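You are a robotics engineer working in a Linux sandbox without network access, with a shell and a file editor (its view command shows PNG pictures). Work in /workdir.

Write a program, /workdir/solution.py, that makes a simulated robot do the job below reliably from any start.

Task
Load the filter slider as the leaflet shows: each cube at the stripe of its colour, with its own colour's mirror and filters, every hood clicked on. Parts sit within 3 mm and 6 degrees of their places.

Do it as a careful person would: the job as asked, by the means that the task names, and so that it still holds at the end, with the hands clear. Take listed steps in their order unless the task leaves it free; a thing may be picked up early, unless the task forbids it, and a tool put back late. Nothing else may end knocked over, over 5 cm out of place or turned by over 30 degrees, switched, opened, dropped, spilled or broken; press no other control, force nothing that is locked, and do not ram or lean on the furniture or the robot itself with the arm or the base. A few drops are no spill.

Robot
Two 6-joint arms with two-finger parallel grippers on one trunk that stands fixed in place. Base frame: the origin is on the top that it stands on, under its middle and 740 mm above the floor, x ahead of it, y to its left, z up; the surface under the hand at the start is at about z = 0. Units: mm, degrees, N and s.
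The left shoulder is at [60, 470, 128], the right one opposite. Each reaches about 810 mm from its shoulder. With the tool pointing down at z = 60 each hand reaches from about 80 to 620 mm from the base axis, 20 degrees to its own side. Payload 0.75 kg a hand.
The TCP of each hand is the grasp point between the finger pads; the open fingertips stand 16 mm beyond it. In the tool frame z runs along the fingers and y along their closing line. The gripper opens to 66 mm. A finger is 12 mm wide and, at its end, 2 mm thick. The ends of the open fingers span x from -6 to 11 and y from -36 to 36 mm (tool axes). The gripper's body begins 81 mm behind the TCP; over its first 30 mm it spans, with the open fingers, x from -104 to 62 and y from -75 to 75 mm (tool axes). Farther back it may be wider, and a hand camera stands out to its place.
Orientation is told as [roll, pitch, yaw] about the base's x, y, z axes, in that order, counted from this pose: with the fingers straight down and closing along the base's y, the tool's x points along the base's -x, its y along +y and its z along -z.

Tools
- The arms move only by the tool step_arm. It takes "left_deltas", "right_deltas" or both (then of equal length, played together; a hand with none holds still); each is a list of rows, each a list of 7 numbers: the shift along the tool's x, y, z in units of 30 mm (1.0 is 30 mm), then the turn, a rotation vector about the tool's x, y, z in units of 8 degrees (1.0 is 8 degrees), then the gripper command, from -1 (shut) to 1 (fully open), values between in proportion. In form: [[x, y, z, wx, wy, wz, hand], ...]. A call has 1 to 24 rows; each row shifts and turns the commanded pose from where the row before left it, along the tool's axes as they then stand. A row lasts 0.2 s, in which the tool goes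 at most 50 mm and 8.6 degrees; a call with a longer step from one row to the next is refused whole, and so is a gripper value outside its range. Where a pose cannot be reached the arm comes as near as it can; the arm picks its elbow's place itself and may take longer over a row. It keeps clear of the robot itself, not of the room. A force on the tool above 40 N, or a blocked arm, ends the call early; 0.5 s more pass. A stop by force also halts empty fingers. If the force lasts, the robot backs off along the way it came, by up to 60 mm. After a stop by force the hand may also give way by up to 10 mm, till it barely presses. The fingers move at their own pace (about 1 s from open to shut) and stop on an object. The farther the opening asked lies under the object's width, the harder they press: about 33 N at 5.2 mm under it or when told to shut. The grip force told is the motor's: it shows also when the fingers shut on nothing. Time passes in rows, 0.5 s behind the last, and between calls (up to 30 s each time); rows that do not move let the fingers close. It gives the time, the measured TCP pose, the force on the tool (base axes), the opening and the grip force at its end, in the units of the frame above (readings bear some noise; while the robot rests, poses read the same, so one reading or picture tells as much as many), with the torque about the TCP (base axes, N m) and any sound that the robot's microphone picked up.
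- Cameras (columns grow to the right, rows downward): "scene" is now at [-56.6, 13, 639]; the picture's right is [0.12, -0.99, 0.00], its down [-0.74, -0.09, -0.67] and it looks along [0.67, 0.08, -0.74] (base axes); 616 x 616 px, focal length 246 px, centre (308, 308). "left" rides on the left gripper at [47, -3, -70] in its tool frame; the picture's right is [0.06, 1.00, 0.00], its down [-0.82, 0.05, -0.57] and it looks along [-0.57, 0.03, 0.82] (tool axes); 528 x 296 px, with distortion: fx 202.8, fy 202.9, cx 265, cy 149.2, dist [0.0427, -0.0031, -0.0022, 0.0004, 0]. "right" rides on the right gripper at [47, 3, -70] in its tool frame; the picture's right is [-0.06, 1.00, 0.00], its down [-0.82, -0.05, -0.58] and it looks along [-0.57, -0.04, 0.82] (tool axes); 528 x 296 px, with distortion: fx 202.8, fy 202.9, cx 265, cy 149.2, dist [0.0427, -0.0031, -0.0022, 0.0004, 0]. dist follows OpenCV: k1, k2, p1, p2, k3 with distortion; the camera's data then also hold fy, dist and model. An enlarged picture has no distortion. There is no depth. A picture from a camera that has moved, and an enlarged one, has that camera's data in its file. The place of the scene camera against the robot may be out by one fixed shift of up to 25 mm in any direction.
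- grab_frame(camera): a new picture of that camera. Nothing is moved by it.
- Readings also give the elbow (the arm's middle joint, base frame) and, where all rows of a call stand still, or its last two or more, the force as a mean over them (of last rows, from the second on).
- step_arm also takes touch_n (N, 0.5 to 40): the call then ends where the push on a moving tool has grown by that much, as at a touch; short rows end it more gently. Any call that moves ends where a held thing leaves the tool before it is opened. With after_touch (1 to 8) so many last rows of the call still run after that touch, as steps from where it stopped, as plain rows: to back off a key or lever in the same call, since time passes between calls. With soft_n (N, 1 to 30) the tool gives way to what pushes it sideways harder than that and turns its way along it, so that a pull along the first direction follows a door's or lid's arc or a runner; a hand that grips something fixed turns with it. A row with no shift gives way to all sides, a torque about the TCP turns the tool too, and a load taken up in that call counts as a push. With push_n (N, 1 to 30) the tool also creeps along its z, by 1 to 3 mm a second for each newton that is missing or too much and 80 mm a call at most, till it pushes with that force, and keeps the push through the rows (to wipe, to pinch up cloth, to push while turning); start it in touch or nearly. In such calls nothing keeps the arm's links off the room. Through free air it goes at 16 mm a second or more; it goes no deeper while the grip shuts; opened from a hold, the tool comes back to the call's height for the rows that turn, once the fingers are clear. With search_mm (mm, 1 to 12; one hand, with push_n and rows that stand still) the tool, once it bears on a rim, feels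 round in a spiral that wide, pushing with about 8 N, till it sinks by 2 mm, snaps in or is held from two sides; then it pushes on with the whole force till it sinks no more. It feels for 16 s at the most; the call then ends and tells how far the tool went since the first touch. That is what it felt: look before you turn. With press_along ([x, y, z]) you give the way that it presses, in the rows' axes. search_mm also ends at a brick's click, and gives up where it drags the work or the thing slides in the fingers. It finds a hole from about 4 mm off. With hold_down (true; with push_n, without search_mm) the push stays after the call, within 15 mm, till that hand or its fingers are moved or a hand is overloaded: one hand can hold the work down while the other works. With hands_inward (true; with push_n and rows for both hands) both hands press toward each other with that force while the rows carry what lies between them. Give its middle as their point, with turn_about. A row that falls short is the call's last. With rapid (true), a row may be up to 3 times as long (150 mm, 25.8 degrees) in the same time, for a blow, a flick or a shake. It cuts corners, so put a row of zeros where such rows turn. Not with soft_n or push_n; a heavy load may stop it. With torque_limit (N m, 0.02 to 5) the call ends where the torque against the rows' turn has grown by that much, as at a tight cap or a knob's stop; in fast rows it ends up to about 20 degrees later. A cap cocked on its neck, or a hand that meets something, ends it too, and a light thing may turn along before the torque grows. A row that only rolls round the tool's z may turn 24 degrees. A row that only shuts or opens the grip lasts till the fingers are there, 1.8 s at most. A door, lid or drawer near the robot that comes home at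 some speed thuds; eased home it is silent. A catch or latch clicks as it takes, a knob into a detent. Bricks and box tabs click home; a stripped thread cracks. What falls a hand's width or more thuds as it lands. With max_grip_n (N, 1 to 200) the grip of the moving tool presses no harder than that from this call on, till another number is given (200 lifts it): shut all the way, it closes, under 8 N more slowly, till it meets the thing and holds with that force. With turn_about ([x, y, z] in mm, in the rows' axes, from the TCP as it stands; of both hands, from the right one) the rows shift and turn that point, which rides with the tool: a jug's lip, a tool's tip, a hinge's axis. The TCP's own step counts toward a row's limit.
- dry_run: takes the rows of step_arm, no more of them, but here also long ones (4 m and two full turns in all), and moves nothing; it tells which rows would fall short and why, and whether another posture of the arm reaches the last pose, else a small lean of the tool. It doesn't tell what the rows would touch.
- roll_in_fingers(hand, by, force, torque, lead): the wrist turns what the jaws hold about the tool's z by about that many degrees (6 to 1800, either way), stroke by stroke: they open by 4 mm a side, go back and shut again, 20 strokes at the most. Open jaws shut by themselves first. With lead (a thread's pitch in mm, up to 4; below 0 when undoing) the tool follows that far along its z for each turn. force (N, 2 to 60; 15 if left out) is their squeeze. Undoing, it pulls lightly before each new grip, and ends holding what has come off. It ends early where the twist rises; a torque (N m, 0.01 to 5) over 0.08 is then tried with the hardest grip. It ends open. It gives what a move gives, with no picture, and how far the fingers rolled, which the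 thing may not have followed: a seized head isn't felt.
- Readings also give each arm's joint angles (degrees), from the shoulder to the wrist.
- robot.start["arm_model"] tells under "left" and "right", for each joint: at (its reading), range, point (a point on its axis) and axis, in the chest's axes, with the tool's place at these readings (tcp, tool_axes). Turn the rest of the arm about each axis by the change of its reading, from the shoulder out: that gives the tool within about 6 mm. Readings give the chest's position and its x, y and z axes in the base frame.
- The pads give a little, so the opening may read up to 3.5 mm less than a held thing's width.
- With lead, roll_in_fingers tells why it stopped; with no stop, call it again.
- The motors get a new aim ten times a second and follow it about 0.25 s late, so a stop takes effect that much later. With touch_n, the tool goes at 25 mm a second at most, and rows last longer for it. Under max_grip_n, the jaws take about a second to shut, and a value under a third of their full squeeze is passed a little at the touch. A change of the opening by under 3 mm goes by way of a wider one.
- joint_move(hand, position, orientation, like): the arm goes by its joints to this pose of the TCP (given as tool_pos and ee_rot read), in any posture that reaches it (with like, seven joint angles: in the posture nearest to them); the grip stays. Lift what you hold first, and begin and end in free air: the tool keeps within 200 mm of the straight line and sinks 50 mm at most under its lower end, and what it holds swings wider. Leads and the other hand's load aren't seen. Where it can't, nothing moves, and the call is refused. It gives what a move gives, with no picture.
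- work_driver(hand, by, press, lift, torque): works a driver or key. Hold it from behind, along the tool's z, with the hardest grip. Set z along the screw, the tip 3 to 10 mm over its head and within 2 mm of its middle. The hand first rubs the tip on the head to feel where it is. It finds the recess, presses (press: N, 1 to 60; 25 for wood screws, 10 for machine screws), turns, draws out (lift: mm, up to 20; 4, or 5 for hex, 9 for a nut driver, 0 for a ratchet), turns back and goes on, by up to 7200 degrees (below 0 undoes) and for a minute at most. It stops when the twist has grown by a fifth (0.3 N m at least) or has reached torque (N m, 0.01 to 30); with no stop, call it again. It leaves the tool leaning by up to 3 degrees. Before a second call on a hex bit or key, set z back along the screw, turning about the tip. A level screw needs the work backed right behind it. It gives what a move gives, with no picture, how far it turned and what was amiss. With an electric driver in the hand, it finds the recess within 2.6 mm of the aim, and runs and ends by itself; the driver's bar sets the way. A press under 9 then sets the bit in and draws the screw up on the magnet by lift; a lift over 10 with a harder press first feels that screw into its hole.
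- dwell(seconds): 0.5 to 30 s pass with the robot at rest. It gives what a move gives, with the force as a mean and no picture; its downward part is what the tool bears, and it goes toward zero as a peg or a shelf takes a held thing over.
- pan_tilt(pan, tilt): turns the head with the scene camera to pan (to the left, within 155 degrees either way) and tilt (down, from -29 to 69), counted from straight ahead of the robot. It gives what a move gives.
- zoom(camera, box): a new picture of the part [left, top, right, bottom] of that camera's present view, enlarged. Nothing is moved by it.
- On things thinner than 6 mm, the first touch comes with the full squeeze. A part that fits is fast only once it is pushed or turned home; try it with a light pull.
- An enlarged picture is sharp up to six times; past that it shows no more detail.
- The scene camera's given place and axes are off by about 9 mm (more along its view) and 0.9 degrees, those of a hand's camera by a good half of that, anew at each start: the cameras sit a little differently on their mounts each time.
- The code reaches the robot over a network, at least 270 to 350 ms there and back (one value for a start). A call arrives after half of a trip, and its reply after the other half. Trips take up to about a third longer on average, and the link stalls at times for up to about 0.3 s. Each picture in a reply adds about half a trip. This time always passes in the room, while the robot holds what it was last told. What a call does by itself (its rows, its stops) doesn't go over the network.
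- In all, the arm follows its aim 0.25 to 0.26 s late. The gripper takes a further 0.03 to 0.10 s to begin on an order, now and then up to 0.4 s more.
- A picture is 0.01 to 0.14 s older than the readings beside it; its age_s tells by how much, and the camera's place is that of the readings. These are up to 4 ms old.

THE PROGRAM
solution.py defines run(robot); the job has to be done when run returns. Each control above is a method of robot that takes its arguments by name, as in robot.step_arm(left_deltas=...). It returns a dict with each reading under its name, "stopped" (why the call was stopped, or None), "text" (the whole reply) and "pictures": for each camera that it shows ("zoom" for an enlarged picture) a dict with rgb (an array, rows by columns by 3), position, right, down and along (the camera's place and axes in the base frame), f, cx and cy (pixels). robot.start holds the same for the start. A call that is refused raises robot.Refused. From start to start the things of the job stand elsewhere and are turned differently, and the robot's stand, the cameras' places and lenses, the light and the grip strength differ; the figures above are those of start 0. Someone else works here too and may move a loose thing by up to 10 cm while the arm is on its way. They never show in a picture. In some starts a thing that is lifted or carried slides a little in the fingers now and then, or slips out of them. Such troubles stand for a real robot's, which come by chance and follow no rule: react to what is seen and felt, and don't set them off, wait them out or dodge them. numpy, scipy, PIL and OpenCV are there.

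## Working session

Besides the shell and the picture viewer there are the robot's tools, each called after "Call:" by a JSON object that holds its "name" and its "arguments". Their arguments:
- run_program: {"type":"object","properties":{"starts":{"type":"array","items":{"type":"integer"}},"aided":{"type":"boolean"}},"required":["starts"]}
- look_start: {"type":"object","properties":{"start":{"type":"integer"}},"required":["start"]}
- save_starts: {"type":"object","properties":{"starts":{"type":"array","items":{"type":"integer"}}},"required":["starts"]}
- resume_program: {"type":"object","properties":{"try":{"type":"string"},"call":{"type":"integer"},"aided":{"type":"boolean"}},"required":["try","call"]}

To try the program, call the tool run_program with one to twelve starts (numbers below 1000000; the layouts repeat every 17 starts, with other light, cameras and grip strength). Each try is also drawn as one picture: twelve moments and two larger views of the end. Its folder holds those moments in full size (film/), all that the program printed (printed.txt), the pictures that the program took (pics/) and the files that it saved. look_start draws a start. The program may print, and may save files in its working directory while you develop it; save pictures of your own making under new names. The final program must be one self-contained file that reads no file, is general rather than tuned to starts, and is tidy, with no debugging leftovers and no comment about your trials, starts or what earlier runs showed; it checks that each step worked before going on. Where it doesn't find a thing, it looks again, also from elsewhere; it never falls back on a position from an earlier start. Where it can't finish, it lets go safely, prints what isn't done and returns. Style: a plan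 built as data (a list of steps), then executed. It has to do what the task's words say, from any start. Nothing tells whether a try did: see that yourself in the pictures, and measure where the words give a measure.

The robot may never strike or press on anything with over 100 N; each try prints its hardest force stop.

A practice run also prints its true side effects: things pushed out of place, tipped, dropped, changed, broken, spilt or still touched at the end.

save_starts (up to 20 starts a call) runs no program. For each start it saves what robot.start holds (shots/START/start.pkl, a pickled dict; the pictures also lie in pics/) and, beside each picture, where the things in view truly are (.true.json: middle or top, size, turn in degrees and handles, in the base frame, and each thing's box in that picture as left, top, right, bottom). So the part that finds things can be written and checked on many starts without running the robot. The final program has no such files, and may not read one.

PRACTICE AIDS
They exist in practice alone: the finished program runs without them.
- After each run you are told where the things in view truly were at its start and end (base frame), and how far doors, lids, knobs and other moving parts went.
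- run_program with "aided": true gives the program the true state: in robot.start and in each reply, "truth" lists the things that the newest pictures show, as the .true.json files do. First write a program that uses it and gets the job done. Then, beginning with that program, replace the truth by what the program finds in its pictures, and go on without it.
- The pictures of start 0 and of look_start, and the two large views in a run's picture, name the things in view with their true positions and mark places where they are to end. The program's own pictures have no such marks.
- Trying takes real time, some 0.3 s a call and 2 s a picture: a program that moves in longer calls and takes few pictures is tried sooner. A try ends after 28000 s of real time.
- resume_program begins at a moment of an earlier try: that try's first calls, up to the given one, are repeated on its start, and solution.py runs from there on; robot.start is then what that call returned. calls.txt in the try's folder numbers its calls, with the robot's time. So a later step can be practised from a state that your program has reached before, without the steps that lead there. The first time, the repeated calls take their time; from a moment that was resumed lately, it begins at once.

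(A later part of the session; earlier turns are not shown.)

```bash
cd /workdir && cat src/a_base.py src/b_shapes.py
```

```text
"""Loads the filter slider as its leaflet shows: cubes, mirrors, narrow filters, wide filters, hoods.

The arms are soft and their readings are degrees off, so every grip and every insertion is steered by
the hand camera: edge models of the held part and of its seat are fitted to the same picture.
Lengths are in mm; a pose is a 4 x 4 matrix; a twist is (shift, rotation vector in radians).
"""
import copy
import functools
import itertools
from collections import namedtuple

import cv2
import numpy as np
from scipy.optimize import linear_sum_assignment
from scipy.spatial import ConvexHull
from scipy.spatial.transform import Rotation

DEG = np.pi / 180


class Trouble(Exception):
    """A step did not work out; the text says what was seen or felt."""


# ---------------------------------------------------------------- poses

def pose(pos=(0, 0, 0), rot=None):
    out = np.eye(4)
    out[:3, 3] = pos
    if rot is not None:
        out[:3, :3] = rot
    return out


def shift(x=0.0, y=0.0, z=0.0):
    return pose((x, y, z))


def turn(axis, degrees):
    i, j = {'x': (1, 2), 'y': (2, 0), 'z': (0, 1)}[axis]
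    out = np.eye(4)
    out[i, i] = out[j, j] = np.cos(degrees * DEG)
    out[j, i] = np.sin(degrees * DEG)
    out[i, j] = -out[j, i]
    return out


def flat(x, y, yaw, z=0.0):
    return shift(x, y, z) @ turn('z', yaw)


def inv(t):
    return pose(-t[:3, :3].T @ t[:3, 3], t[:3, :3].T)


def exp(twist):
    return pose(twist[:3], Rotation.from_rotvec(twist[3:]).as_matrix())


def log(t):
    return np.r_[t[:3, 3], Rotation.from_matrix(t[:3, :3]).as_rotvec()]


def apply(t, points):
    return np.asarray(points, float) @ t[:3, :3].T + t[:3, 3]


def yaw_of(t):
    return np.arctan2(t[1, 0], t[0, 0]) / DEG


def lean_of(t):
    return np.arccos(np.clip(t[2, 2], -1, 1)) / DEG


def wrap(degrees, period=360.0):
    return (degrees + period / 2) % period - period / 2


def norm(v):
    return float(np.linalg.norm(v))


def spread(x, y, z, rx, ry, rz):
    """Standard deviations of a twist, given in mm and degrees."""
    return np.array([x, y, z, rx * DEG, ry * DEG, rz * DEG])
# ---------------------------------------------------------------- shapes

class Shape:
    """Edge points to be matched in pictures, and the convex solids that hide what lies behind them."""

    def __init__(self, step=1.5):
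        self.step = step
        self.points, self.tangents, self.darker = (np.zeros((0, 3)) for _ in range(3))
        self.weights = np.zeros(0)
        self.solids = []

    def extend(self, points, tangents, darker, weights):
        self.points = np.r_[self.points, points]
        self.tangents = np.r_[self.tangents, np.broadcast_to(tangents, points.shape)]
        self.darker = np.r_[self.darker, np.broadcast_to(darker, points.shape)]
        self.weights = np.r_[self.weights, np.broadcast_to(weights, len(points))]

    def line(self, a, b, darker=(0, 0, 0), weight=1.0):
        a, b = np.array(a, float), np.array(b, float)
        length = norm(b - a)
        count = max(1, int((length - 1.5) / self.step))
        along = 0.75 + (np.arange(count) + 0.5) / count * (length - 1.5)
        self.extend(a + np.outer(along, b - a) / length, (b - a) / length, darker, weight)

    def ring(self, outline, z, dark=False, weight=1.0):
        corners = lifted(outline, z)
        for a, b in zip(corners, np.roll(corners, -1, 0)):
            self.line(a, b, np.cross((0, 0, 1), b - a) / norm(b - a) * dark, weight)

    def solid(self, corners):
        self.solids.append(np.unique(ConvexHull(corners).equations.round(6), axis=0))

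    def block(self, outline, low, high, foot=0.3, posts=1.0):
        self.solid(np.r_[lifted(outline, low), lifted(outline, high)])
        self.ring(outline, high)
        if foot:
            self.ring(outline, low, weight=foot)
        for corner in outline if posts else ():
            self.line((*corner, low), (*corner, high), weight=posts)

    def add(self, other, where):
        rot = where[:3, :3].T
        self.extend(apply(where, other.points), other.tangents @ rot, other.darker @ rot, other.weights)
        self.solids += [planes @ inv(where) for planes in other.solids]

    def distances(self, points):
        """How far outside the solids each point is, at least."""
        planes = np.concatenate(self.solids)
        starts = np.cumsum([0] + [len(solid) for solid in self.solids[:-1]])
        return np.maximum.reduceat(planes[:, :3] @ points.T + planes[:, 3:], starts).min(0)

    def gap_to(self, other, where):
        """The least distance to another shape at a pose."""
        near = self.points[np.abs(self.points - where[:3, 3]).max(1) < 280]
        return min(self.distances(apply(where, other.points)).min(),
                   other.distances(apply(inv(where), near)).min(initial=np.inf))


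def lifted(outline, z):
    return np.c_[outline, np.full(len(outline), float(z))]


def rectangle(length, width, where=np.eye(4)):
    return apply(where, np.array([(-1, -1, 0), (1, -1, 0), (1, 1, 0), (-1, 1, 0)]) * (length, width, 0) / 2)[:, :2]


def keyed(width, cut, where=np.eye(4)):
    """A square with one corner cut off."""
    h = width / 2
    return apply(where, lifted([(-h, -h), (h - cut, -h), (h, cut - h), (h, h), (-h, h)], 0))[:, :2]


def circle(radius, x=0.0, y=0.0, count=16):
    angles = np.arange(count) * 2 * np.pi / count
    return radius * np.c_[np.cos(angles), np.sin(angles)] + (x, y)


COLOURS = ('red', 'green', 'blue')
OPTICS = {'mirror': (34, 5), 'narrow filter': (22, 6), 'wide filter': (29, 6)}
SLIDER_TOP, RACK_TOP = 14, 18
CUBE_SHOULDER, CUBE_TOP = 30, 36
HOOD_TOP, KNOB_TOP = 24.5, 37
OPTIC_SHOULDER, OPTIC_TOP = 29, 44
POCKETS = [shift(x, 5.9, 9) for x in (78, 0, -78)]
STRIPE = shift(0, -39.05, 5.9)
SLOTS = {'mirror': flat(3.54, -3.54, -45, 6), 'narrow filter': flat(-18.8, 0, 90, 6),
         'wide filter': flat(0, 18.8, 0, 6)}
HOOD_SEAT = shift(z=CUBE_SHOULDER)
RACK_PLACES = [shift(x, y, 5) for y in (-48, 0, 48) for x in (-60, 0, 60)]


def slot_outline(kind, where):
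    width, thickness = OPTICS[kind]
    return rectangle(width + 1, thickness + 1, where)


def cube_shape():
    shape = Shape()
    shape.block(keyed(56, 6), 2, CUBE_SHOULDER)
    shape.block(keyed(49.2, 2), CUBE_SHOULDER, CUBE_TOP, posts=0)
    for kind, slot in SLOTS.items():
        shape.ring(slot_outline(kind, slot), CUBE_TOP, dark=True)
    return shape


def hood_shape():
    shape = Shape()
    shape.block(rectangle(56, 56), 0, HOOD_TOP, foot=0)
    shape.ring(rectangle(56, 56), 0, dark=True)
    shape.ring(rectangle(50, 50), 0, dark=True)
    shape.solid(np.r_[lifted(circle(8), HOOD_TOP), lifted(circle(8), KNOB_TOP)])
    shape.ring(circle(8), KNOB_TOP - 1, weight=0.5)
    return shape


def slider_shape():
    shape = Shape(2.5)
    shape.block(rectangle(240, 84), 0, SLIDER_TOP)
    shape.solid(np.r_[lifted(circle(11, 135), 0), lifted(circle(11, 135), 26)])
    for pocket in POCKETS:
        shape.ring(keyed(57.5, 6.5, pocket), SLIDER_TOP, dark=True)
        shape.ring(rectangle(44, 10, pocket @ STRIPE), (pocket @ STRIPE)[2, 3])
    return shape


def box_shape(length, width, low, high):
    shape = Shape(4.0)
    shape.block(rectangle(length, width), low, high)
    return shape


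def leaflet_shape():
    """A board that leans back from its foot, which is the origin."""
    shape = Shape(6.0)
    foot, top, back = ([(x, y, z) for y in (-211, 211)] for x, z in ((0, 2), (150, 264), (165, 0)))
    shape.solid(foot + top + back)
    shape.line(*foot, (-1, 0, 0))
    shape.line(*top, (1, 0, 0))
    for low, high in zip(foot, top):
        shape.line(low, high)
    return shape


def optic_shape(width, thickness):
    """A plate with a window and a tab; its few short edges tell most about its pose, so they count more."""
    shape = Shape(1.0)
    shape.block(rectangle(width, thickness), 1.2, OPTIC_SHOULDER, foot=1.0)
    shape.block(rectangle(16, thickness), OPTIC_SHOULDER, OPTIC_TOP, foot=0)
    shape.weights *= 1 + 2 * np.abs(shape.tangents[:, 1])
    outward = lifted(circle(1.0, count=48), 0)[:, (0, 2, 1)]
    for face in (-thickness / 2, thickness / 2):
        window = min(12.45, width / 2 - 1.55) * outward + (0, face, 14.5)
        shape.extend(window, np.cross(outward, (0, 1, 0)), -outward, 1.0)
    return shape


def robot_shape():
    """The camera's post and the arms' bases."""
    shape = Shape(8.0)
    for x, y, radius, height in ((0, 0, 30, 200), (0, 0, 60, 25), (60, 470, 105, 25), (60, -470, 105, 25),
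                                 (60, 470, 70, 170), (60, -470, 70, 170)):
        shape.block(circle(radius, x, y), 0, height)
    return shape


def finger_section(up, gap, side):
    """The corners of a finger `up` mm behind its end, in the frame of the fingertips."""
    near = 5 + 0.224 * up + max(0.0, 0.7 * (up - 56))
    return [(x, side * (gap / 2 + y), -up) for x in (-5 - 0.365 * up, near) for y in (0.1 * up, 1.9 + 0.46 * up)]


def finger_shape(gap):
    shape = Shape(1.0)
    for side in (1, -1):
        for low, high in ((0, 56), (56, 74)):
            shape.solid(finger_section(low, gap, side) + finger_section(high, gap, side))
        near, far = np.array([4.97, side * (gap / 2 - 0.09), 0]), np.array([-4.97, side * (gap / 2 - 0.09), 0.14])
        outer = near + (0, 1.91 * side, 0)
        shape.line(near, far, (0, side, 0))
        shape.line(far, far + 40 * np.array([-0.365, 0.101 * side, -1]), (0, side, 0))
        shape.line(outer, outer + 22 * np.array([0.19, 0.464 * side, -1]), (-1, 0, 0))
    return shape


@functools.cache
def finger_hull(gap):
    """The fingers with points along all their long edges, for keeping them clear of things."""
    shape = Shape(3.0)
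    shape.solids = finger_shape(gap).solids
    for side in (1, -1):
        for low, high in zip(finger_section(-0.75, gap, side), finger_section(56, gap, side)):
            shape.line(low, high)
    return shape


def palm_hull():
    """The gripper's body and its camera, with some room to spare."""
    shape = Shape(14.0)
    shape.block(rectangle(178, 162, shift(-25)), -220, -91)
    shape.block(rectangle(60, 56, shift(48)), -120, -70)
    return shape


@functools.cache
def hand_hull(*gaps):
    """The gripper with its fingers at each of these openings."""
    shape = palm_hull()
    for gap in gaps:
        shape.add(finger_hull(gap), np.eye(4))
    return shape


SHAPES = {'slider': slider_shape(), 'stripe': box_shape(44, 10, -1, 0), 'rack': box_shape(180, 132, 0, RACK_TOP),
          'leaflet': leaflet_shape(), 'cube': cube_shape(), 'hood': hood_shape(),
          **{kind: optic_shape(*size) for kind, size in OPTICS.items()}}
```

```bash
cd /workdir && cat src/c_fit.py src/d_arm.py
```

```text
# ---------------------------------------------------------------- fitting shapes to pictures

class Picture:
    """An undistorted picture; `eye` is the camera's pose in the frame in which bodies are fitted.

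    Where `heeded` is set, only edges on its non-zero pixels count.
    """

    def __init__(self, data, eye=None):
        self.rgb = data['rgb']
        self.f = float(data['f'])
        self.centre = np.array([data['cx'], data['cy']], float) - 0.5
        self.told = pose(data['position'], Rotation.from_matrix(
            np.column_stack([data['right'], data['down'], data['along']])).as_matrix())
        self.eye = np.eye(4) if eye is None else eye
        self.size = np.array(self.rgb.shape[1::-1])
        self.heeded = None
        self._blurred = {}

    def blurred(self, sigma):
        if sigma not in self._blurred:
            self._blurred[sigma] = cv2.GaussianBlur(self.rgb.astype(np.float32), (0, 0), sigma)
        return self._blurred[sigma]

    def project(self, local):
        return self.centre + self.f * local[..., :2] / np.maximum(local[..., 2:], 1.0)

    def pixels(self, points):
        return self.project(apply(inv(self.eye), points))

    def inside(self, uv, margin=0.0):
        return ((uv >= margin) & (uv <= self.size - 1 - margin)).all(-1)

    def part(self, points):
        """The part of the picture that shows these points."""
        uv = self.pixels(points)
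        low = np.clip(uv.min(0), 0, self.size - 16).astype(int)
        high = np.clip(uv.max(0), low + 16, self.size).astype(int)
        part = copy.copy(self)
        part.rgb, part.size, part.centre = self.rgb[low[1]:high[1], low[0]:high[0]], high - low, self.centre - low
        part._blurred = {}
        return part

    def colours(self, points):
        """The colours at points in space; those outside the picture come out white."""
        uv = self.pixels(points).astype(np.float32).reshape(-1, points.shape[-2], 2)
        return cv2.remap(self.rgb, uv, None, cv2.INTER_LINEAR, borderValue=(255,) * 3).reshape(points.shape) + 0.0


class Body:
    """A shape whose pose relative to its parent is sought near `guess`, within `sigma`."""

    def __init__(self, shape, guess, sigma=None, parent=None, matched=True, margin=0.8):
        self.shape, self.guess, self.sigma, self.parent = shape, guess, sigma, parent
        self.matched = matched and shape is not None
        self.margin = margin
        self.local = guess.copy()
        self.seen = self.found = 0.0

    @property
    def pose(self):
        return self.local if self.parent is None else self.parent.pose @ self.local

    @property
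    def share(self):
        """The part of its visible edges that the picture confirms."""
        return self.found / max(self.seen, 1.0)

    @property
    def merit(self):
        return self.found - 0.3 * self.seen

    def beats(self, other):
        """Whether the picture speaks clearly more for this body than for another."""
        return self.found > 1.15 * other.found and self.share > other.share + 0.08

    def chain(self):
        return [self] + (self.parent.chain() if self.parent else [])


def hidden(points, eye, bodies, owner=None):
    """Which points are covered, seen from `eye`, by the solids of the bodies."""
    out = np.zeros(len(points), bool)
    for body in bodies:
        if body.shape is None:
            continue
        back = inv(body.pose)
        start, ends = apply(back, eye), apply(back, points)
        grown = -0.12 if body is owner else body.margin
        for planes in body.shape.solids:
            at_eye = planes[:, :3] @ start + planes[:, 3] - grown
            slope = ends @ planes[:, :3].T + planes[:, 3] - grown - at_eye
            cross = -at_eye / np.where(np.abs(slope) < 1e-9, 1e-9, slope)
            enter = np.where(slope < 0, cross, 0.0).max(1)
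            leave = np.where(slope >= 0, cross, 1.0).min(1)
            out |= np.maximum(enter, 0.0) < np.minimum(leave, 1.0)
    return out


def edge_samples(picture, body, bodies, where=None):
    """The visible edge points of a body: index, place in the camera, pixel, normal and dark side."""
    shape = body.shape
    where = body.pose if where is None else where
    to_camera = inv(picture.eye) @ where
    local = apply(to_camera, shape.points)
    uv = picture.project(local)
    index = np.flatnonzero((local[:, 2] > 20) & picture.inside(uv, 3))
    kept, body.local = body.local, (where if body.parent is None else inv(body.parent.pose) @ where)
    index = index[~hidden(apply(where, shape.points[index]), picture.eye[:3, 3], bodies, body)]
    body.local = kept
    local, uv = local[index], uv[index]
    along = picture.project(local + shape.tangents[index] @ to_camera[:3, :3].T) - uv
    length = np.linalg.norm(along, axis=1)
    normal = along[:, ::-1] * (1, -1) / np.maximum(length, 1e-6)[:, None]
    inward = picture.project(local + shape.darker[index] @ to_camera[:3, :3].T) - uv
    depth, sided, mm = (inward * normal).sum(1), shape.darker[index].any(1), local[:, 2] / picture.f
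    keep = (length * mm > 0.12) & (~sided | (np.abs(depth) * length * mm ** 2 > 0.3))
    return index[keep], local[keep], uv[keep], normal[keep], (np.sign(depth) * sided)[keep]


def edge_slope(plain, rise, side):
    """The change of colour or, where a dark side is given, mainly the fall in brightness toward it."""
    return np.where(side == 0, plain, np.maximum(-rise * side, 0.2 * plain))


def seek_edges(picture, uv, normal, side, reach):
    """Offset along each normal to the likeliest edge within `reach` pixels, and trust in it."""
    step = 1.0 if reach <= 10 else 2.0 if reach <= 22 else 4.0
    half = int(np.ceil(max(reach, 2.5) / step))
    offsets = np.arange(-half - 2, half + 3) * step
    image = picture.blurred(0.7 * step)
    line = uv[:, None] + offsets[:, None] * normal[:, None]
    across = normal[:, None, ::-1] * (1, -1)
    profile = sum(cv2.remap(image, (line + k * step * across).astype(np.float32), None, cv2.INTER_LINEAR,
                            borderMode=cv2.BORDER_REPLICATE) for k in (-1.5, 0.0, 1.5)) / 3
    level = profile.mean((1, 2))[:, None]
    slope = (profile[:, 2:] - profile[:, :-2]) / 2
    strength = edge_slope(np.sqrt((slope ** 2).mean(-1)), slope.mean(-1), side[:, None]) / (level + 25.0)
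    left, mid, right = strength[:, :-2], strength[:, 1:-1], strength[:, 2:]
    peak = (mid >= left) & (mid > right) & (mid > 0.012)
    if picture.heeded is not None:
        peak &= cv2.remap(picture.heeded, line[:, 2:-2].astype(np.float32), None, cv2.INTER_NEAREST) > 0
    trust = mid / (mid + 0.035)
    score = peak * trust * np.exp(-0.5 * (offsets[2:-2] / (0.6 * half * step)) ** 2)
    rows, best = np.arange(len(uv)), score.argmax(1)
    left, mid, right = left[rows, best], mid[rows, best], right[rows, best]
    fine = 0.5 * (left - right) / np.minimum(left - 2 * mid + right, -1e-9)
    return offsets[2:-2][best] + step * np.clip(fine, -0.5, 0.5), trust[rows, best] * peak[rows, best]


def match(pictures, bodies, free, reach):
    """Edge residuals in pixels, their derivatives by the free bodies' twists, weights and scales."""
    blocks = []
    for body in bodies:
        body.seen = body.found = 0.0
        for picture in pictures if body.matched else ():
            index, local, uv, normal, side = edge_samples(picture, body, bodies)
            if not len(index):
                continue
            per_mm = picture.f / np.median(local[:, 2])
            offset, trust = seek_edges(picture, uv, normal, side, reach * per_mm)
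            pull = np.c_[normal, -(normal * local[:, :2]).sum(1) / local[:, 2]] * (picture.f / local[:, 2:])
            jacobian = np.zeros((len(index), 6 * len(free)))
            for link in body.chain():
                if link in free:
                    frame = inv(picture.eye) @ link.pose
                    force = pull @ frame[:3, :3]
                    k = 6 * free.index(link)
                    jacobian[:, k:k + 6] = np.c_[force, np.cross(apply(inv(frame), local), force)]
            weight = body.shape.weights[index]
            body.seen += weight.sum()
            body.found += weight[(trust > 0.25) & (np.abs(offset) < max(1.1, 0.25 * per_mm))].sum()
            blocks.append((offset, jacobian, trust * weight, np.full(len(index), max(0.6, 0.3 * reach * per_mm))))
    return [np.concatenate(column) for column in zip(*blocks)] if blocks else None


def fit(pictures, bodies, reaches=(3.0, 2.0, 1.2, 0.7, 0.5, 0.4)):
    """Moves the bodies onto the pictures' edges, looking for them within shrinking reaches (mm)."""
    free = [body for body in bodies if body.sigma is not None]
    prior = np.concatenate([body.sigma for body in free]) ** -2.0
    for reach in reaches:
        found = match(pictures, bodies, free, reach)
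        if found is None:
            return
        offset, jacobian, weight, scale = found
        drift = np.concatenate([log(inv(body.guess) @ body.local) for body in free])
        step = np.zeros(len(prior))
        for softness in (2.0, 1.4, 1.0, 1.0):
            robust = weight / (1 + ((offset - jacobian @ step) / (softness * scale)) ** 2) ** 2 / (2 * scale) ** 2
            normal = jacobian.T @ (jacobian * robust[:, None]) + np.diag(prior)
            step = np.linalg.solve(normal, jacobian.T @ (robust * offset) - prior * drift)
        for k, body in enumerate(free):
            body.local = body.local @ exp(step[6 * k:6 * k + 6])
    match(pictures, bodies, [], reaches[-1])


def response_maps(picture, tolerance):
    """For 16 directions, how clear an edge lies within `tolerance` pixels: signed maps, then plain ones."""
    scale = min(1.0, 1.5 / tolerance)
    image = cv2.resize(picture.blurred(0.7), None, fx=scale, fy=scale, interpolation=cv2.INTER_AREA)
    dx, dy = (cv2.Sobel(image, cv2.CV_32F, *order) / 8 for order in ((1, 0), (0, 1)))
    level = cv2.blur(image.mean(2), (5, 5))
    xx, xy, yy = (np.einsum('ijk,ijk->ij', a, b) / 3 for a, b in ((dx, dx), (dx, dy), (dy, dy)))
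    gx, gy = dx.mean(2), dy.mean(2)
    heed = 1.0 if picture.heeded is None else cv2.resize(picture.heeded, level.shape[::-1])
    maps = np.zeros((32, level.shape[0] + 2, level.shape[1] + 2), np.uint8)
    for layer, (side, k) in zip(maps, itertools.product((1, 0), range(16))):
        c, s = float(np.cos(k * np.pi / 8)), float(np.sin(k * np.pi / 8))
        plain = np.sqrt(np.abs(c * c * xx + 2 * c * s * xy + s * s * yy))
        slope = edge_slope(plain, c * gx + s * gy, np.float32(side))
        value = heed * slope / (slope + 0.05 * (level + 25)) * np.minimum(slope * slope / (xx + yy + 1e-6), 1) ** 3
        layer[1:-1, 1:-1] = 175 * cv2.dilate(value, np.ones((3, 3), np.uint8)) + 75 * value
    return maps, scale


def disc(radius, step):
    ticks = np.arange(-int(radius / step), int(radius / step) + 1) * step
    return np.array([(x, y, 0.0) for x in ticks for y in ticks if np.hypot(x, y) <= radius + step / 2])


def steps_within(limit, step):
    return np.arange(-int(limit / step), int(limit / step) + 1) * step


def rater(picture, body, bodies, moves, step):
    """A function that tells, for a variant of a body's pose, how well its edges show after each of the moves."""
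    start = body.pose
    per_mm = picture.f / max(apply(inv(picture.eye), start[:3, 3])[2], 30.0)
    maps, scale = response_maps(picture, max(0.6 * step * per_mm, 1.0))
    shifts = (moves @ (inv(picture.eye) @ start)[:3, :3].T).astype(np.float32)
    middle = ((picture.centre + 0.5) * scale + 1).astype(np.float32)

    def rate(variant):
        index, local, uv, normal, side = edge_samples(picture, body, bodies, start @ variant)
        if len(index) < 12:
            return np.zeros(len(moves))
        some = slice(None, None, max(1, len(index) // 100))
        facing = normal[some] * np.where(side[some] == 0, 1, side[some])[:, None]
        layer = np.rint(np.arctan2(facing[:, 1], facing[:, 0]) * 8 / np.pi).astype(int) % 16 + 16 * (side[some] == 0)
        x, y, z = (local[some, k].astype(np.float32) + shifts[:, k, None] for k in range(3))
        zoom = np.float32(picture.f * scale) / np.maximum(z, 1)
        column = np.clip(x * zoom + middle[0], 0, maps.shape[2] - 1).astype(int)
        row = np.clip(y * zoom + middle[1], 0, maps.shape[1] - 1).astype(int)
        weight = body.shape.weights[index[some]]
        return maps.take((layer * maps.shape[1] + row) * maps.shape[2] + column) @ weight / weight.sum()
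    return rate


def sweep(pictures, body, bodies, moves, variants, step, count):
    """The best few poses of a body among all its variants, each shifted by all the moves (in its own axes)."""
    raters, rated = [rater(picture, body, bodies, moves, step) for picture in pictures], []
    for variant in variants:
        score = sum(rate(variant) for rate in raters)
        rated += [(score[k], pose(moves[k]) @ variant) for k in np.argsort(-score)[:8] if score[k] > 0]
    best, apart = [], spread(2.2 * step, 2.2 * step, 4 * step, 15, 15, 15)
    for _, move in sorted(rated, key=lambda item: -item[0]):
        if len(best) < count and all(norm(log(inv(other) @ move) / apart) > 1 for other in best):
            best.append(move)
    return best


def locate(picture, body, bodies, moves, variants, step=2.0, count=4):
    """Searches for a body round its present pose and leaves all bodies at the best fit."""
    before, origin = [other.local for other in bodies], body.local
    best = (-np.inf, body.guess, [(local, 0.0, 0.0) for local in before])
    for move in sweep([picture], body, bodies, moves, variants, step, count):
        for other, local in zip(bodies, before):
            other.local = local
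        body.guess = body.local = origin @ move
        fit([picture], bodies, (1.5 * step, step, 0.6 * step, 0.4 * step, 0.6, 0.4))
        merit = sum(other.merit for other in bodies if body in other.chain())
        if merit > best[0]:
            best = (merit, body.guess, [(other.local, other.seen, other.found) for other in bodies])
    body.guess = best[1]
    for other, state in zip(bodies, best[2]):
        other.local, other.seen, other.found = state
# ---------------------------------------------------------------- arms

SHOULDERS = {'left': np.array([60.0, 470.0, 128.0]), 'right': np.array([60.0, -470.0, 128.0])}
JOINT_RANGE = np.array([(-135, -98, 24, -100, 14, -166), (135, 66, 172, 100, 120, 166)])
TIP = shift(4.3, 0, 14.1)
DOWN = turn('y', 180)
WRIST = inv(shift(z=199.7) @ TIP)
UPPER_ARM, FOREARM, ELBOW_BEND = np.hypot(60, 300), 300.0, np.arctan2(60, 300)
STRETCH = 596.0


def forward(side, q):
    """The pose of the fingertips' middle at these joint angles."""
    return (pose(SHOULDERS[side]) @ turn('z', q[0]) @ turn('y', q[1]) @ shift(60, 0, 300) @ turn('y', q[2])
            @ shift(z=FOREARM) @ turn('z', q[3]) @ turn('y', q[4]) @ turn('z', q[5]) @ inv(WRIST))


def wrist_from(side, tip):
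    return (tip @ WRIST)[:3, 3] - SHOULDERS[side]


def inverse(side, tip):
    """The joint angles that bring the fingertips to a pose, or as near as the arm's length allows."""
    wrist = wrist_from(side, tip)
    bend = np.arccos(np.clip((wrist @ wrist - UPPER_ARM ** 2 - FOREARM ** 2) / (2 * UPPER_ARM * FOREARM), -1, 1))
    lean = (np.arctan2(norm(wrist[:2]), wrist[2]) - ELBOW_BEND
            - np.arctan2(FOREARM * np.sin(bend), UPPER_ARM + FOREARM * np.cos(bend)))
    q = np.array([np.arctan2(wrist[1], wrist[0]), lean, bend + ELBOW_BEND]) / DEG
    r = (turn('z', q[0]) @ turn('y', q[1] + q[2])).T @ tip
    return np.r_[q, np.arctan2([r[1, 2], norm(r[:2, 2]), r[2, 1]], [r[0, 2], r[2, 2], -r[2, 0]]) / DEG]


def leaned(side, tip):
    """The pose itself or, where that is too far, one with the hand leaning back toward the shoulder."""
    outward = tip[:2, 3] - SHOULDERS[side][:2]
    axis = np.array([outward[1], -outward[0], 0.0]) / norm(outward)
    for degrees in range(40):
        out = pose(tip[:3, 3], Rotation.from_rotvec(axis * degrees * DEG).as_matrix() @ tip[:3, :3])
        if norm(wrist_from(side, out)) <= STRETCH:
            break
    return out


def between(side, start, goal, shares):
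    """Poses on a straight line of the fingertips, turned as if the joints ran evenly."""
    first, last = inverse(side, start), inverse(side, goal)
    poses = [pose(start[:3, 3] + s * (goal[:3, 3] - start[:3, 3]), forward(side, first + s * (last - first))[:3, :3])
             for s in shares]
    return [tip if s == 1 else leaned(side, tip) for s, tip in zip(shares, poses)]


def jacobian_of(function, x, step=1e-3):
    base = function(x)
    return np.column_stack([(function(x + step * unit) - base) / step for unit in np.eye(len(x))])


def sag_and_friction(q):
    """How far gravity holds each joint off its aim, and half the play in which friction holds it still."""
    fore = np.sin((q[1] + q[2]) * DEG)
    out = UPPER_ARM * np.sin(q[1] * DEG + ELBOW_BEND) + FOREARM * fore
    sag = np.array([0, -0.0022 * out, -0.45 * fore, 0, 0, 0])
    return sag, np.array([0.1, 0.08 + 0.0012 * abs(out), 0.27, 0.04, 0.07, 0.02])


class Arm:
    """One arm: what it was told, what it reads, and how its readings differ from the truth."""

    def __init__(self, robot, side):
        self.robot, self.side = robot, side
        self.offsets = np.zeros(6)
        self.heading = np.zeros(6)
        self.bias = np.zeros(6)
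        self.aim = None
        self.opening = 66.0
        self.heard = False
        self.read(robot.start)
        self.lens = Picture(robot.start['pictures'][side])
        self.told_mount = inv(forward(side, self.joints)) @ self.lens.told
        self.mount = self.told_mount

    @property
    def pose(self):
        return forward(self.side, self.joints + self.offsets)

    def read(self, reply):
        rot = Rotation.from_euler('xyz', reply[self.side + '_ee_rot'], degrees=True).as_matrix() @ DOWN[:3, :3]
        self.joints = inverse(self.side, pose(reply[self.side + '_tool_pos'], rot) @ TIP)
        self.gap = reply[self.side + '_finger_gap']
        self.reply = reply

    def tcp(self, q):
        return forward(self.side, q) @ inv(TIP)

    def anchor(self, rise=0.0):
        """Gives the arm an absolute aim; all later rows count from it."""
        joints = inverse(self.side, shift(z=rise) @ forward(self.side, self.joints))
        self.aim, self.bias = joints + sag_and_friction(joints)[0], np.zeros(6)
        tcp = self.tcp(self.aim)
        angles = Rotation.from_matrix(tcp[:3, :3] @ DOWN[:3, :3]).as_euler('xyz', degrees=True)
        self.read(self.robot.joint_move(hand=self.side, position=tcp[:3, 3].tolist(), orientation=angles.tolist()))

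    def send(self, aims):
        """Plays joint aims as rows, split where a step is longer than a row may be.

        The motors ignore very small changes, so the rows end with a little roll that makes the last aim exact.
        """
        rows = []
        for aim in [*aims[:-1], aims[-1] - (0, 0, 0, 0, 0, 1.3), aims[-1]]:
            whole = log(inv(self.tcp(self.aim)) @ self.tcp(aim))
            count = int(max(norm(whole[:3]) / 44, norm(whole[3:]) / DEG / 7.6)) + 1
            for q in np.linspace(self.aim, aim, count + 1)[1:]:
                step = log(inv(self.tcp(self.aim)) @ self.tcp(q))
                rows.append([*(step[:3] / 30), *(step[3:] / DEG / 8), self.opening / 33 - 1])
                self.aim = q
        for part in np.array_split(rows, (len(rows) + 23) // 24):
            self.read(self.robot.step_arm(**{self.side + '_deltas': part.tolist()}))
            self.heard |= any(sound in self.reply['text'] for sound in ('snap', 'click'))
            if self.reply['stopped']:
                self.aim, self.bias = self.joints + sag_and_friction(self.joints)[0], np.zeros(6)
                raise Trouble(f"the {self.side} arm was stopped: {self.reply['stopped']}")

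    def follow(self, path, free=True):
        """Runs through true joint angles, aiming past each by what sag and friction will hold back."""
        heading, last, aims = self.heading, self.joints, []
        for q in np.array(path) - self.offsets:
            moving = np.abs(q - last) > 0.04
            heading, last = np.where(moving, np.sign(q - last), heading), np.where(moving, q, last)
            sag, friction = sag_and_friction(q)
            aims.append(q + sag + friction * heading + self.bias)
        before = self.joints
        self.send(aims)
        self.heading = heading
        if free:
            short = q - self.joints
            held = (len(path) < 3) & (np.abs(self.joints - before) < np.maximum(0.5 * np.abs(q - before), 0.1))
            self.heading = np.where(held, np.clip(heading + short / friction, -1, 1), heading)
            self.bias = np.clip(self.bias + 0.7 * (short - friction * (self.heading - heading)), -1.5, 1.5)

    def move(self, goal, pace=36.0, free=True):
        """Moves the fingertips along a straight line, at most `pace` mm a row, easing in and out."""
        start = self.pose
        swing = np.abs(inverse(self.side, goal) - inverse(self.side, start))
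        angle = max(norm(log(inv(start) @ goal)[3:]) / DEG, swing[5] - swing[0])
        count = int(1.4 * max(norm(goal[:3, 3] - start[:3, 3]) / pace, angle / 7.0)) + 2
        even = np.arange(1, count + 1) / count
        shares = np.r_[(even - 0.4 * np.sin(2 * np.pi * even) / (2 * np.pi))[:-1], 1.0]
        self.follow([inverse(self.side, tip) for tip in between(self.side, start, goal, shares)], free)

    def settle(self, goal, tolerance, tool=np.eye(4), tries=6):
        """Corrects until the frame `tool`, which rides with the hand, is within `tolerance` of `goal`.

        The wrist's joints run more finely than the arm's, so they work alone where that is enough.
        """
        def miss(q):
            return log(inv(goal) @ forward(self.side, q) @ tool) / tolerance

        for _ in range(tries):
            q = self.joints + self.offsets
            error = miss(q)
            if np.abs(error).max() <= 1:
                return True
            slope = jacobian_of(miss, q)
            step = np.r_[np.zeros(3), np.linalg.lstsq(slope[:, 3:], -error, rcond=None)[0]]
            if np.abs(error + slope @ step).max() > 0.8:
                step = np.linalg.solve(slope.T @ slope + np.diag([4.0, 4.0, 4.0, 0.5, 0.5, 0.1]), -slope.T @ error)
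            self.follow([q + np.where(np.abs(step) > 0.04, step, 0.0)])
        return np.abs(miss(self.joints + self.offsets)).max() <= 1

    def relax(self):
        """Aims at where the arm is, so that it presses on nothing."""
        self.heading, self.bias = np.zeros(6), np.zeros(6)
        self.send([self.joints + sag_and_friction(self.joints)[0]])

    def grip(self, opening):
        self.opening = opening
        self.send([self.aim])

    def picture(self, points=None, box=None):
        """An enlarged picture from the hand's camera, of a box or of the surroundings of these points."""
        self.lens.eye = self.pose @ self.mount
        picture = enlarged(self.robot, self.side, box or box_round(self.lens, points))
        picture.eye = self.lens.eye
        return picture

    def find_fingers(self):
        """Measures where the camera sits against the fingertips; tells whether they showed clearly."""
        self.grip(30.0)
        self.grip(30.0)
        picture = self.picture(box=[155, 80, 375, 203])
        picture.eye = self.told_mount
        bodies = [Body(finger_shape(self.gap), pose(depth * picture.eye[:3, 2]), spread(4, 4, 4, 0.7, 0.7, 0.7))
                  for depth in range(-28, 29, 7)]
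        for body in bodies:
            locate(picture, body, [body], disc(22, 1.4), [np.eye(4)], 1.4, 2)
        best = max(bodies, key=lambda body: body.found)
        self.mount = inv(best.pose) @ self.told_mount
        return best.share > 0.7


def enlarged(robot, camera, box):
    return Picture(robot.zoom(camera=camera, box=[float(v) for v in box])['pictures']['zoom'])


def box_round(lens, points):
    """The smallest sharp box of the camera's own proportions that shows the points."""
    uv = np.clip(lens.pixels(points), 0, lens.size)
    size = lens.size * np.clip((np.ptp(uv, axis=0) / lens.size).max(), 1 / 6, 1.0)
    corner = np.clip((uv.min(0) + uv.max(0) - size) / 2, 0, lens.size - size)
    return np.r_[corner, corner + size]
```

```bash
cd /workdir && cat src/e_world.py src/f_survey.py
```

```text
# ---------------------------------------------------------------- the things and where they are

SIZES = {'slider': (292, 84, 26), 'rack': (180, 132, 49), 'leaflet': (330, 422, 264), 'cube': (56, 56, CUBE_TOP),
         'hood': (56, 56, KNOB_TOP), **{kind: (*size, OPTIC_TOP) for kind, size in OPTICS.items()}}
MIDDLES = {'cube': 18, 'hood': 14, **{kind: 20 for kind in OPTICS}}
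SYMMETRIES = {'cube': 360, 'hood': 90, **{kind: 180 for kind in OPTICS}}
SEAT_PLAY = {'cube': spread(0.6, 0.6, 0.4, 0.5, 0.5, 1.2), 'hood': spread(0.6, 0.6, 0.6, 0.7, 0.7, 1.2),
             **{kind: spread(0.6, 0.6, 0.5, 1.5, 1.2, 1.5) for kind in OPTICS}}
GRIP_PLAY = spread(1.2, 0.5, 1.5, 2.0, 3.0, 1.2)
EDGE_ON_PLAY = spread(0.8, 0.4, 0.15, 1.5, 2.5, 1.0)
SIGHTING_NOISE = spread(0.7, 0.7, 0.9, 0.4, 0.4, 0.4)
STANDING, FALLEN = spread(4, 4, 0.1, 0.05, 0.05, 1.5), spread(4, 4, 4, 5, 5, 5)
CLEAR_VIEW, FEW = 0.5, 30
SLIDES = np.array([(x, 0, z) for x, z, _ in disc(14, 1.5) if z > -3.5])
PINCH = np.array([(x, 0, -1.5) for x in (-4, 0, 4)])
FINE = (1.5, 1.0, 0.7, 0.5, 0.4, 0.3)


class Thing:
    """A part on the table (no parent), in a seat of another part, or in a hand."""

    def __init__(self, kind, colour=None, local=None, parent=None):
        self.kind, self.colour, self.local, self.parent = kind, colour, local, parent
        self.home = local
        self.lost = local is None
        self.checked = self.clicked = False

    def __str__(self):
        return f'{self.colour} {self.kind}' if self.colour else self.kind

    @property
    def pose(self):
        return self.local if self.parent is None else self.parent.pose @ self.local

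    @property
    def root(self):
        return self.parent.root if isinstance(self.parent, Thing) else self

    @property
    def standing(self):
        return self.local is None or (lean_of(self.pose) < 2 and abs(self.pose[2, 3]) < 2)

    def lose(self):
        """Notes that the thing is no longer where it was."""
        self.parent, self.local, self.lost = None, self.pose, True

    def corners(self, margin=0.0, where=None):
        length, width, height = SIZES[self.kind]
        outline = rectangle(length + 2 * margin, width + 2 * margin)
        return apply(self.pose if where is None else where, np.r_[lifted(outline, 0), lifted(outline, height)])


def fingers_of(arm):
    """The fingers as a body that hides things; the pads give, so they stand wider than they read."""
    return Body(finger_shape(arm.gap + 1.0), arm.pose, matched=False, margin=1.2)


def search_radius(sigma):
    return 8 + 2.5 * sigma[:2].max()


def search_near(picture, body, covers):
    """Searches for a body as far round its guess, across the table and in height, as its sigma allows."""
    level, radius = pose(rot=body.pose[:3, :3]), search_radius(body.sigma)
    variants = [inv(level) @ flat(0, 0, yaw, lift) @ level for yaw in steps_within(2.5 * body.sigma[5] / DEG, 3.0)
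                for lift in steps_within(2.5 * body.sigma[2], 10.0)]
    step = 2.0 if radius < 30 else 3.0
    locate(picture, body, [body] + covers, apply(inv(level), disc(radius, step)), variants, step)


class World:
    """The things and the arms, with a Kalman filter over the arms' joint offsets and the things' poses.

    `chart` is the frame in which the scene camera sees the table; the filter learns how far that is out.
    `waiting` is the arm, if any, that stands still over the table while the other one works.
    """

    def __init__(self, robot):
        self.robot = robot
        self.arms = [Arm(robot, side) for side in SHOULDERS]
        self.slider, self.rack, self.leaflet = (Thing(kind) for kind in ('slider', 'rack', 'leaflet'))
        self.things = [self.slider, self.rack, self.leaflet]
        self.things += [Thing('cube', colour) for colour in COLOURS] + [Thing('hood') for _ in COLOURS]
        self.pockets = {}
        self.waiting = None
        self.chart = Thing('chart', local=np.eye(4))
        self.rows = {owner: np.arange(6) + 6 * k for k, owner in enumerate([*self.arms, self.chart])}
        self.doubt = np.diag(np.r_[np.full(12, 1.8), spread(15, 12, 0, 0, 0, 0.8)] ** 2)

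    def put(self, thing, where, sigma, charted=False):
        """Notes that a thing is loose on the table, about at this pose (if `charted`, in the chart's frame)."""
        if thing not in self.rows:
            self.rows[thing] = len(self.doubt) + np.arange(6)
            self.doubt = np.pad(self.doubt, (0, 6))
        thing.parent, thing.local, thing.lost = None, self.chart.local @ where if charted else where, False
        rows, chart = self.rows[thing], self.rows[self.chart]
        tie = jacobian_of(lambda x: log(inv(where) @ exp(x) @ where), np.zeros(6), 1e-6) * charted
        self.doubt[rows] = tie @ self.doubt[chart]
        self.doubt[:, rows] = self.doubt[:, chart] @ tie.T
        self.doubt[rows, rows] += sigma ** 2

    def place(self, thing, where, charted=False):
        """Notes where a thing was found; if it seems to stand on the table, it does so exactly."""
        if lean_of(where) < 4 and abs(where[2, 3]) < (2 if thing.kind in OPTICS else 8):
            self.put(thing, flat(*where[:2, 3], yaw_of(where)), STANDING, charted)
        else:
            self.put(thing, where, FALLEN, charted)

    def named(self, kind, colour=None):
        return [thing for thing in self.things if (thing.kind, thing.colour) == (kind, colour)]

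    def other(self, arm):
        return self.arms[arm is self.arms[0]]

    def children(self, parent):
        return [thing for thing in self.things if thing.parent is parent]

    def held(self, arm):
        return next(iter(self.children(arm)), None)

    def loose(self):
        return [thing for thing in self.things if thing.parent is None and not thing.lost]

    def whole(self, thing, without=None):
        """The shape of a thing together with all that sits in it."""
        shape = Shape()
        shape.add(SHAPES[thing.kind], np.eye(4))
        for child in self.children(thing):
            if child is not without:
                shape.add(self.whole(child, without), child.local)
        for optic in self.things if thing is self.rack else ():
            if optic.kind in OPTICS and optic.parent is not thing:
                shape.ring(slot_outline(optic.kind, optic.home), RACK_TOP, dark=True)
        return shape

    def linearised(self, arm, root):
        """The filter's rows that bear on how an arm sees a thing, and how that view changes with them."""
        def view(x):
            return inv(forward(arm.side, arm.joints + arm.offsets + x[:6])) @ root.pose @ exp(x[6:])

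        back, rows = inv(view(np.zeros(12))), np.r_[self.rows[arm], self.rows[root]]
        slope = jacobian_of(lambda x: log(back @ view(x)), np.zeros(12), 1e-5)
        return rows, slope, slope @ self.doubt[np.ix_(rows, rows)] @ slope.T + np.diag(SIGHTING_NOISE ** 2)

    def unsure(self, arm, thing):
        """The standard deviations of where an arm will find a thing."""
        return np.sqrt(np.diag(self.linearised(arm, thing.root)[2]))

    def learn(self, arm, root, seen):
        """Takes in that a thing on the table was seen at this pose."""
        miss = log(inv(root.pose) @ seen)
        rows, slope, expected = self.linearised(arm, root)
        if miss @ np.linalg.solve(expected, miss) > 25:
            self.put(root, root.pose, 6 * (STANDING if root.standing else FALLEN))
            rows, slope, expected = self.linearised(arm, root)
        gain = self.doubt[:, rows] @ slope.T @ np.linalg.inv(expected)
        self.doubt = self.doubt - gain @ expected @ gain.T
        change = gain @ miss
        for owner, own in self.rows.items():
            if isinstance(owner, Arm):
                owner.offsets = owner.offsets + change[own]
            elif owner.parent is None:
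                owner.local = owner.local @ exp(change[own])

    def see_held(self, arm, picture):
        """Fits what a hand holds, searching between the fingers if it has slid or swung there."""
        thing = self.held(arm)
        play = EDGE_ON_PLAY if arm.gap < 10 else GRIP_PLAY
        body = Body(SHAPES[thing.kind], thing.pose, play)
        fit([picture], [body, fingers_of(arm)], (2.5, 1.5, 1.0, 0.6))
        pinched = [body.shape.distances(apply(inv(thing.local), PINCH - slide)).min() < 0 for slide in SLIDES]
        moves = SLIDES[np.array(pinched) | ~SLIDES.any(1)] @ thing.local[:3, :3]
        for content, swing in ((0.7, 4), (0.5, 32)):
            if body.share < content:
                slid = Body(body.shape, thing.pose, GRIP_PLAY)
                swings = [inv(thing.local) @ turn('y', angle) @ thing.local for angle in steps_within(swing, 4)]
                locate(picture, slid, [slid, fingers_of(arm)], moves, swings, 1.5, 6)
                body = slid if slid.beats(body) else body
        if body.share < 0.35:
            raise Trouble(f'the {thing} does not show between the fingers')
        thing.local = inv(arm.pose) @ body.pose
        return Body(body.shape, body.pose, play, margin=1.5)

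    def sight(self, arm, thing, points, guess):
        """A picture of a thing, and bodies: its base, itself, what the hand holds, and what else is in the way.

        The base is searched for, unless a `guess` of the thing's pose from a moment ago still fits.
        """
        root = thing.root
        self.doubt[self.rows[arm], self.rows[arm]] += 0.08 ** 2
        sigma = self.unsure(arm, thing) + SIGHTING_NOISE
        radius = search_radius(sigma)
        picture = arm.picture(thing.corners(radius) if points is None else points)
        others = [fingers_of(hand) for hand in (arm, self.waiting) if hand]
        others += [Body(self.whole(other), other.pose, matched=False, margin=3.0 if root.standing else -1.0)
                   for other in self.loose()
                   if other is not root and radius < 30 and norm((other.pose - thing.pose)[:2, 3]) < 220]
        load = [self.see_held(arm, picture)] if self.held(arm) else []
        covers = others + [Body(body.shape, body.pose, matched=False, margin=2.0) for body in load]
        inner = inv(root.pose) @ thing.pose
        base, sought = (Body(self.whole(root), root.pose if guess is None else guess @ inv(inner), sigma) for _ in 'ab')
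        if guess is not None:
            fit([picture], [base] + covers, FINE[:3])
        if guess is None or (base.share < 0.65 and base.seen > FEW):
            search_near(picture, sought, covers)
            base = sought if sought.beats(base) else base
        if thing is root:
            return picture, base, base, load, others
        base.shape = self.whole(root, thing)
        return picture, base, Body(self.whole(thing), inner, SEAT_PLAY[thing.kind], base), load, others

    def see(self, arm, thing, points=None, guess=None):
        """Pictures a thing, with what the hand holds, and returns its pose in the frame of the arm's pose."""
        picture, base, body, load, others = self.sight(arm, thing, points, guess)
        bodies = list(dict.fromkeys([base, body]))
        fit([picture], bodies + load + others, FINE)
        found, seen = np.sum([(part.found, part.seen) for part in bodies], axis=0)
        unclear = seen > FEW and found < CLEAR_VIEW * seen
        if unclear or (guess is None and (seen <= FEW or (body.seen > FEW and body.share < 0.4))):
            raise Trouble(f'the {thing} does not show where it was expected')
        in_hand = inv(arm.pose) @ body.pose
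        for held in load:
            self.held(arm).local = inv(arm.pose) @ held.pose
        self.learn(arm, thing.root, base.pose)
        return arm.pose @ in_hand

    def see_seated(self, arm, thing):
        """Pictures a thing in its seat; returns its pose against where it should be, or None if it does not show."""
        picture, base, body, _, others = self.sight(arm, thing, thing.corners(30), None)
        fit([picture], [base, Body(body.shape, body.pose, matched=False, margin=3.0)] + others, FINE)
        if base.share < CLEAR_VIEW:
            raise Trouble(f'the {thing.root} does not show where it was expected')
        base.sigma, base.matched = None, False
        raised = Body(body.shape, body.guess, body.sigma * (1.5, 1.5, 4, 3, 3, 1), base)
        locate(picture, raised, [raised, base] + others, np.outer(np.arange(3, 31, 1.5), (0, 0, 1)), [np.eye(4)], 1.5)
        fit([picture], [body, base] + others, FINE)
        self.learn(arm, thing.root, base.pose)
        best = raised if raised.beats(body) else body
        return inv(body.guess) @ best.local if best.share > CLEAR_VIEW else None
# ---------------------------------------------------------------- the view from the scene camera

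TABLE = np.stack(np.meshgrid(np.arange(-90.0, 720, 3), np.arange(-620.0, 620, 3), indexing='ij'), -1)
ROBOT = Body(robot_shape(), np.eye(4), matched=False, margin=12.0)
SEARCH_AREAS = {'slider': ((270, 80), 240, np.arange(0, 360, 5)), 'rack': ((320, 320), 270, np.arange(-180, 0, 5)),
                'leaflet': ((500, 100), 330, steps_within(30, 3))}


def overview(robot):
    """The table in one large picture, pieced together from enlarged ones brought to the same brightness."""
    whole = robot.grab_frame(camera='scene')['pictures']['scene']['rgb']
    side, tiles, gains = len(whole) // 4, [], []
    for top, left in itertools.product(range(side, 4 * side, side), range(0, 4 * side, side)):
        tiles.append(enlarged(robot, 'scene', (left, top, left + side, top + side)))
        small = cv2.resize(tiles[-1].rgb, (side, side), interpolation=cv2.INTER_AREA) + 1.0
        part = whole[top:top + side, left:left + side] + 1.0
        usable = np.maximum(small, part).max(2) < 245
        gains.append(np.median((part / small)[usable]) if usable.any() else 1.0)
    even = [cv2.convertScaleAbs(tile.rgb, alpha=gain / max(gains)) for tile, gain in zip(tiles, gains)]
    picture = tiles[0]
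    picture.rgb = np.vstack([np.hstack(even[k:k + 4]) for k in (0, 4, 8)])
    picture.size = np.array(picture.rgb.shape[1::-1])
    return picture


def tints(rgb):
    """How far red, green and blue each stand out above the other two; over 1 counts as that colour."""
    return rgb / (np.maximum(np.roll(rgb, 1, -1), np.roll(rgb, 2, -1)) + 5) / (1.3, 1.1, 1.1)


def coloured(picture, rgb, colour):
    """Which of these values from a picture have this colour (None: are dark)."""
    tint = tints(rgb)
    if colour:
        return tint[..., COLOURS.index(colour)] > 1
    return (rgb.max(-1) < 0.5 * np.median(picture.rgb.max(-1))) & (tint.max(-1) < 1)


def spots(picture, covers, thing, height):
    """Places over the table, best first, where a patch has the colour and size of a thing and is none of the covers."""
    size = 20 if thing.kind in OPTICS else 56
    points = np.dstack([TABLE, np.full(TABLE.shape[:2], float(height))])
    eye = picture.eye[:3, 3]
    mask = coloured(picture, picture.colours(points), thing.colour)
    mask[mask] = ~hidden(eye + (points[mask] - eye) * eye[2] / (eye[2] - height), eye, covers)
    inner, outer = (cv2.GaussianBlur(mask.astype(np.float32), (0, 0), size / part) for part in (9, 4))
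    filled = inner - outer
    for _ in range(6):
        best = np.unravel_index(filled.argmax(), filled.shape)
        if filled[best] > 0.12:
            yield TABLE[best]
        filled[np.linalg.norm(TABLE - TABLE[best], axis=-1) < 0.8 * size] = 0


def rack_with_tabs():
    shape, tab = Shape(), Shape(2.0)
    tab.block(rectangle(16, 6), OPTIC_SHOULDER, OPTIC_TOP, foot=0)
    shape.add(SHAPES['rack'], np.eye(4))
    for place in RACK_PLACES:
        shape.add(tab, place)
    return shape


class Survey:
    """One look at the whole table, which puts all that is loose on the chart."""

    def __init__(self, world, eye):
        self.world = world
        self.picture = overview(world.robot)
        self.picture.eye = self.picture.told if eye is None else eye
        self.levelled = eye is not None
        self.found = {}
        for thing in [thing for thing in world.things if thing.parent is None]:
            body = self.stays(thing) or (self.fixture(thing) if thing.kind in SEARCH_AREAS else self.part(thing))
            thing.lost = body is None and (thing.lost or thing.kind not in SEARCH_AREAS)
            if body:
                self.found[thing] = body
                if eye is None and thing.kind != 'leaflet':
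                    self.level()
        for thing, body in self.found.items():
            world.place(thing, body.pose, charted=True)

    def covers(self):
        return [ROBOT] + [Body(body.shape, body.pose, matched=False, margin=2.0) for body in self.found.values()]

    def search(self, thing, where, radius, variants, step, shape=None):
        """The best fit of a thing round a pose; a coarse search is followed by a fine one."""
        body = Body(shape or self.world.whole(thing), where, spread(5, 5, 3 if self.levelled else 20, 1, 1, 4))
        corners = np.concatenate([thing.corners(0, where @ variant) for variant in variants])
        part = self.picture.part(np.concatenate([corners + aside for aside in lifted(circle(radius + 25), 0)]))
        locate(part, body, [body] + self.covers(), disc(radius, step), variants, step, 5)
        if step > 3:
            where = flat(*body.pose[:2, 3], yaw_of(body.pose)) if self.levelled else body.pose
            return self.search(thing, where, 14, [turn('z', yaw) for yaw in steps_within(6, 2)], 2.5, shape)
        taken = any(norm(body.pose[:3, 3] - other.pose[:3, 3]) < 20 for other in self.found.values())
        return body if body.share > 0.6 and body.seen > 30 and not taken else None

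    def stays(self, thing):
        """The thing, if it is still where it was."""
        if thing.lost or not thing.standing:
            return None
        body = self.search(thing, inv(self.world.chart.local) @ thing.pose, 9, [np.eye(4)], 3.0)
        return body if body and body.share > 0.75 else None

    def fixture(self, thing):
        middle, radius, yaws = SEARCH_AREAS[thing.kind]
        if thing.local is not None:
            last = inv(self.world.chart.local) @ thing.pose
            middle, radius, yaws = last[:2, 3], 140, yaw_of(last) + steps_within(60, 4)
        shape = rack_with_tabs() if thing.kind == 'rack' and not self.world.pockets else None
        return self.search(thing, shift(*middle), radius, [turn('z', yaw) for yaw in yaws], 7.0, shape)

    def part(self, thing):
        """A cube or a hood that stands anywhere on the table; what may have toppled is left to the hands' cameras."""
        if thing.kind in OPTICS or not thing.standing:
            return None
        yaws, best = np.arange(0, SYMMETRIES[thing.kind], 7.5), None
        for spot in spots(self.picture, self.covers(), thing, 22):
            body = self.search(thing, shift(*spot), 24, [turn('z', yaw) for yaw in yaws], 3.0)
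            if body and (best is None or body.share > best.share):
                best = body
            if best and best.share > 0.8:
                break
        return best

    def level(self):
        """Corrects the camera's height and tilt so that what was found stands on the table."""
        eye = self.picture.eye[:3, 3]
        table = Body(None, pose(eye), spread(0.01, 0.01, 15, 1, 1, 0.001))
        bodies = []
        for body in self.found.values():
            foot = eye + (body.pose[:3, 3] - eye) * eye[2] / (eye[2] - body.pose[2, 3])
            bodies.append(Body(body.shape, flat(*(foot - eye)[:2], yaw_of(body.pose), -eye[2]),
                               spread(20, 20, 0.05, 0.01, 0.01, 3), table))
        part = self.picture.part(np.concatenate([thing.corners(20, body.pose) for thing, body in self.found.items()]))
        fit([part], [table] + bodies, (6, 4, 2.5, 1.5, 1.0, 0.7))
        back = pose(eye) @ inv(table.pose)
        self.picture.eye, self.levelled = back @ self.picture.eye, True
        for body, levelled in zip(self.found.values(), bodies):
            body.local = back @ levelled.pose

    def tint_along(self, a, b, where):
        """The mean tints along a line, given in the frame `where`."""
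        return tints(self.picture.colours(apply(where, np.linspace(a, b, 20)))).mean(0)

    def read_colours(self):
        """Reads the stripes' colours, and which optic stands in which place of the rack."""
        world = self.world
        slider, rack = self.found[world.slider].pose, self.found[world.rack].pose
        stripes = [self.tint_along((-18, 0, 0), (18, 0, 0), slider @ pocket @ STRIPE) for pocket in POCKETS]
        for k, colour in zip(*linear_sum_assignment(stripes, maximize=True)):
            world.pockets[COLOURS[colour]] = POCKETS[k]
        scores = []
        for place in RACK_PLACES:
            bodies = [Body(SHAPES[kind], rack @ place, spread(0.7, 0.7, 0.7, 0.5, 0.5, 0.5)) for kind in OPTICS]
            for body in bodies:
                fit([self.picture], [body, Body(SHAPES['rack'], rack, matched=False)], (1.5, 1.0, 0.7, 0.5))
            tint = self.tint_along((-6, 0, 40), (6, 0, 40), rack @ place)
            scores.append([body.share + 2 * (k == tint.argmax()) for body in bodies for k in range(3)])
        optics = list(itertools.product(OPTICS, COLOURS))
        for place, optic in zip(*linear_sum_assignment(scores, maximize=True)):
            world.things.append(Thing(*optics[optic], RACK_PLACES[place], world.rack))
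```

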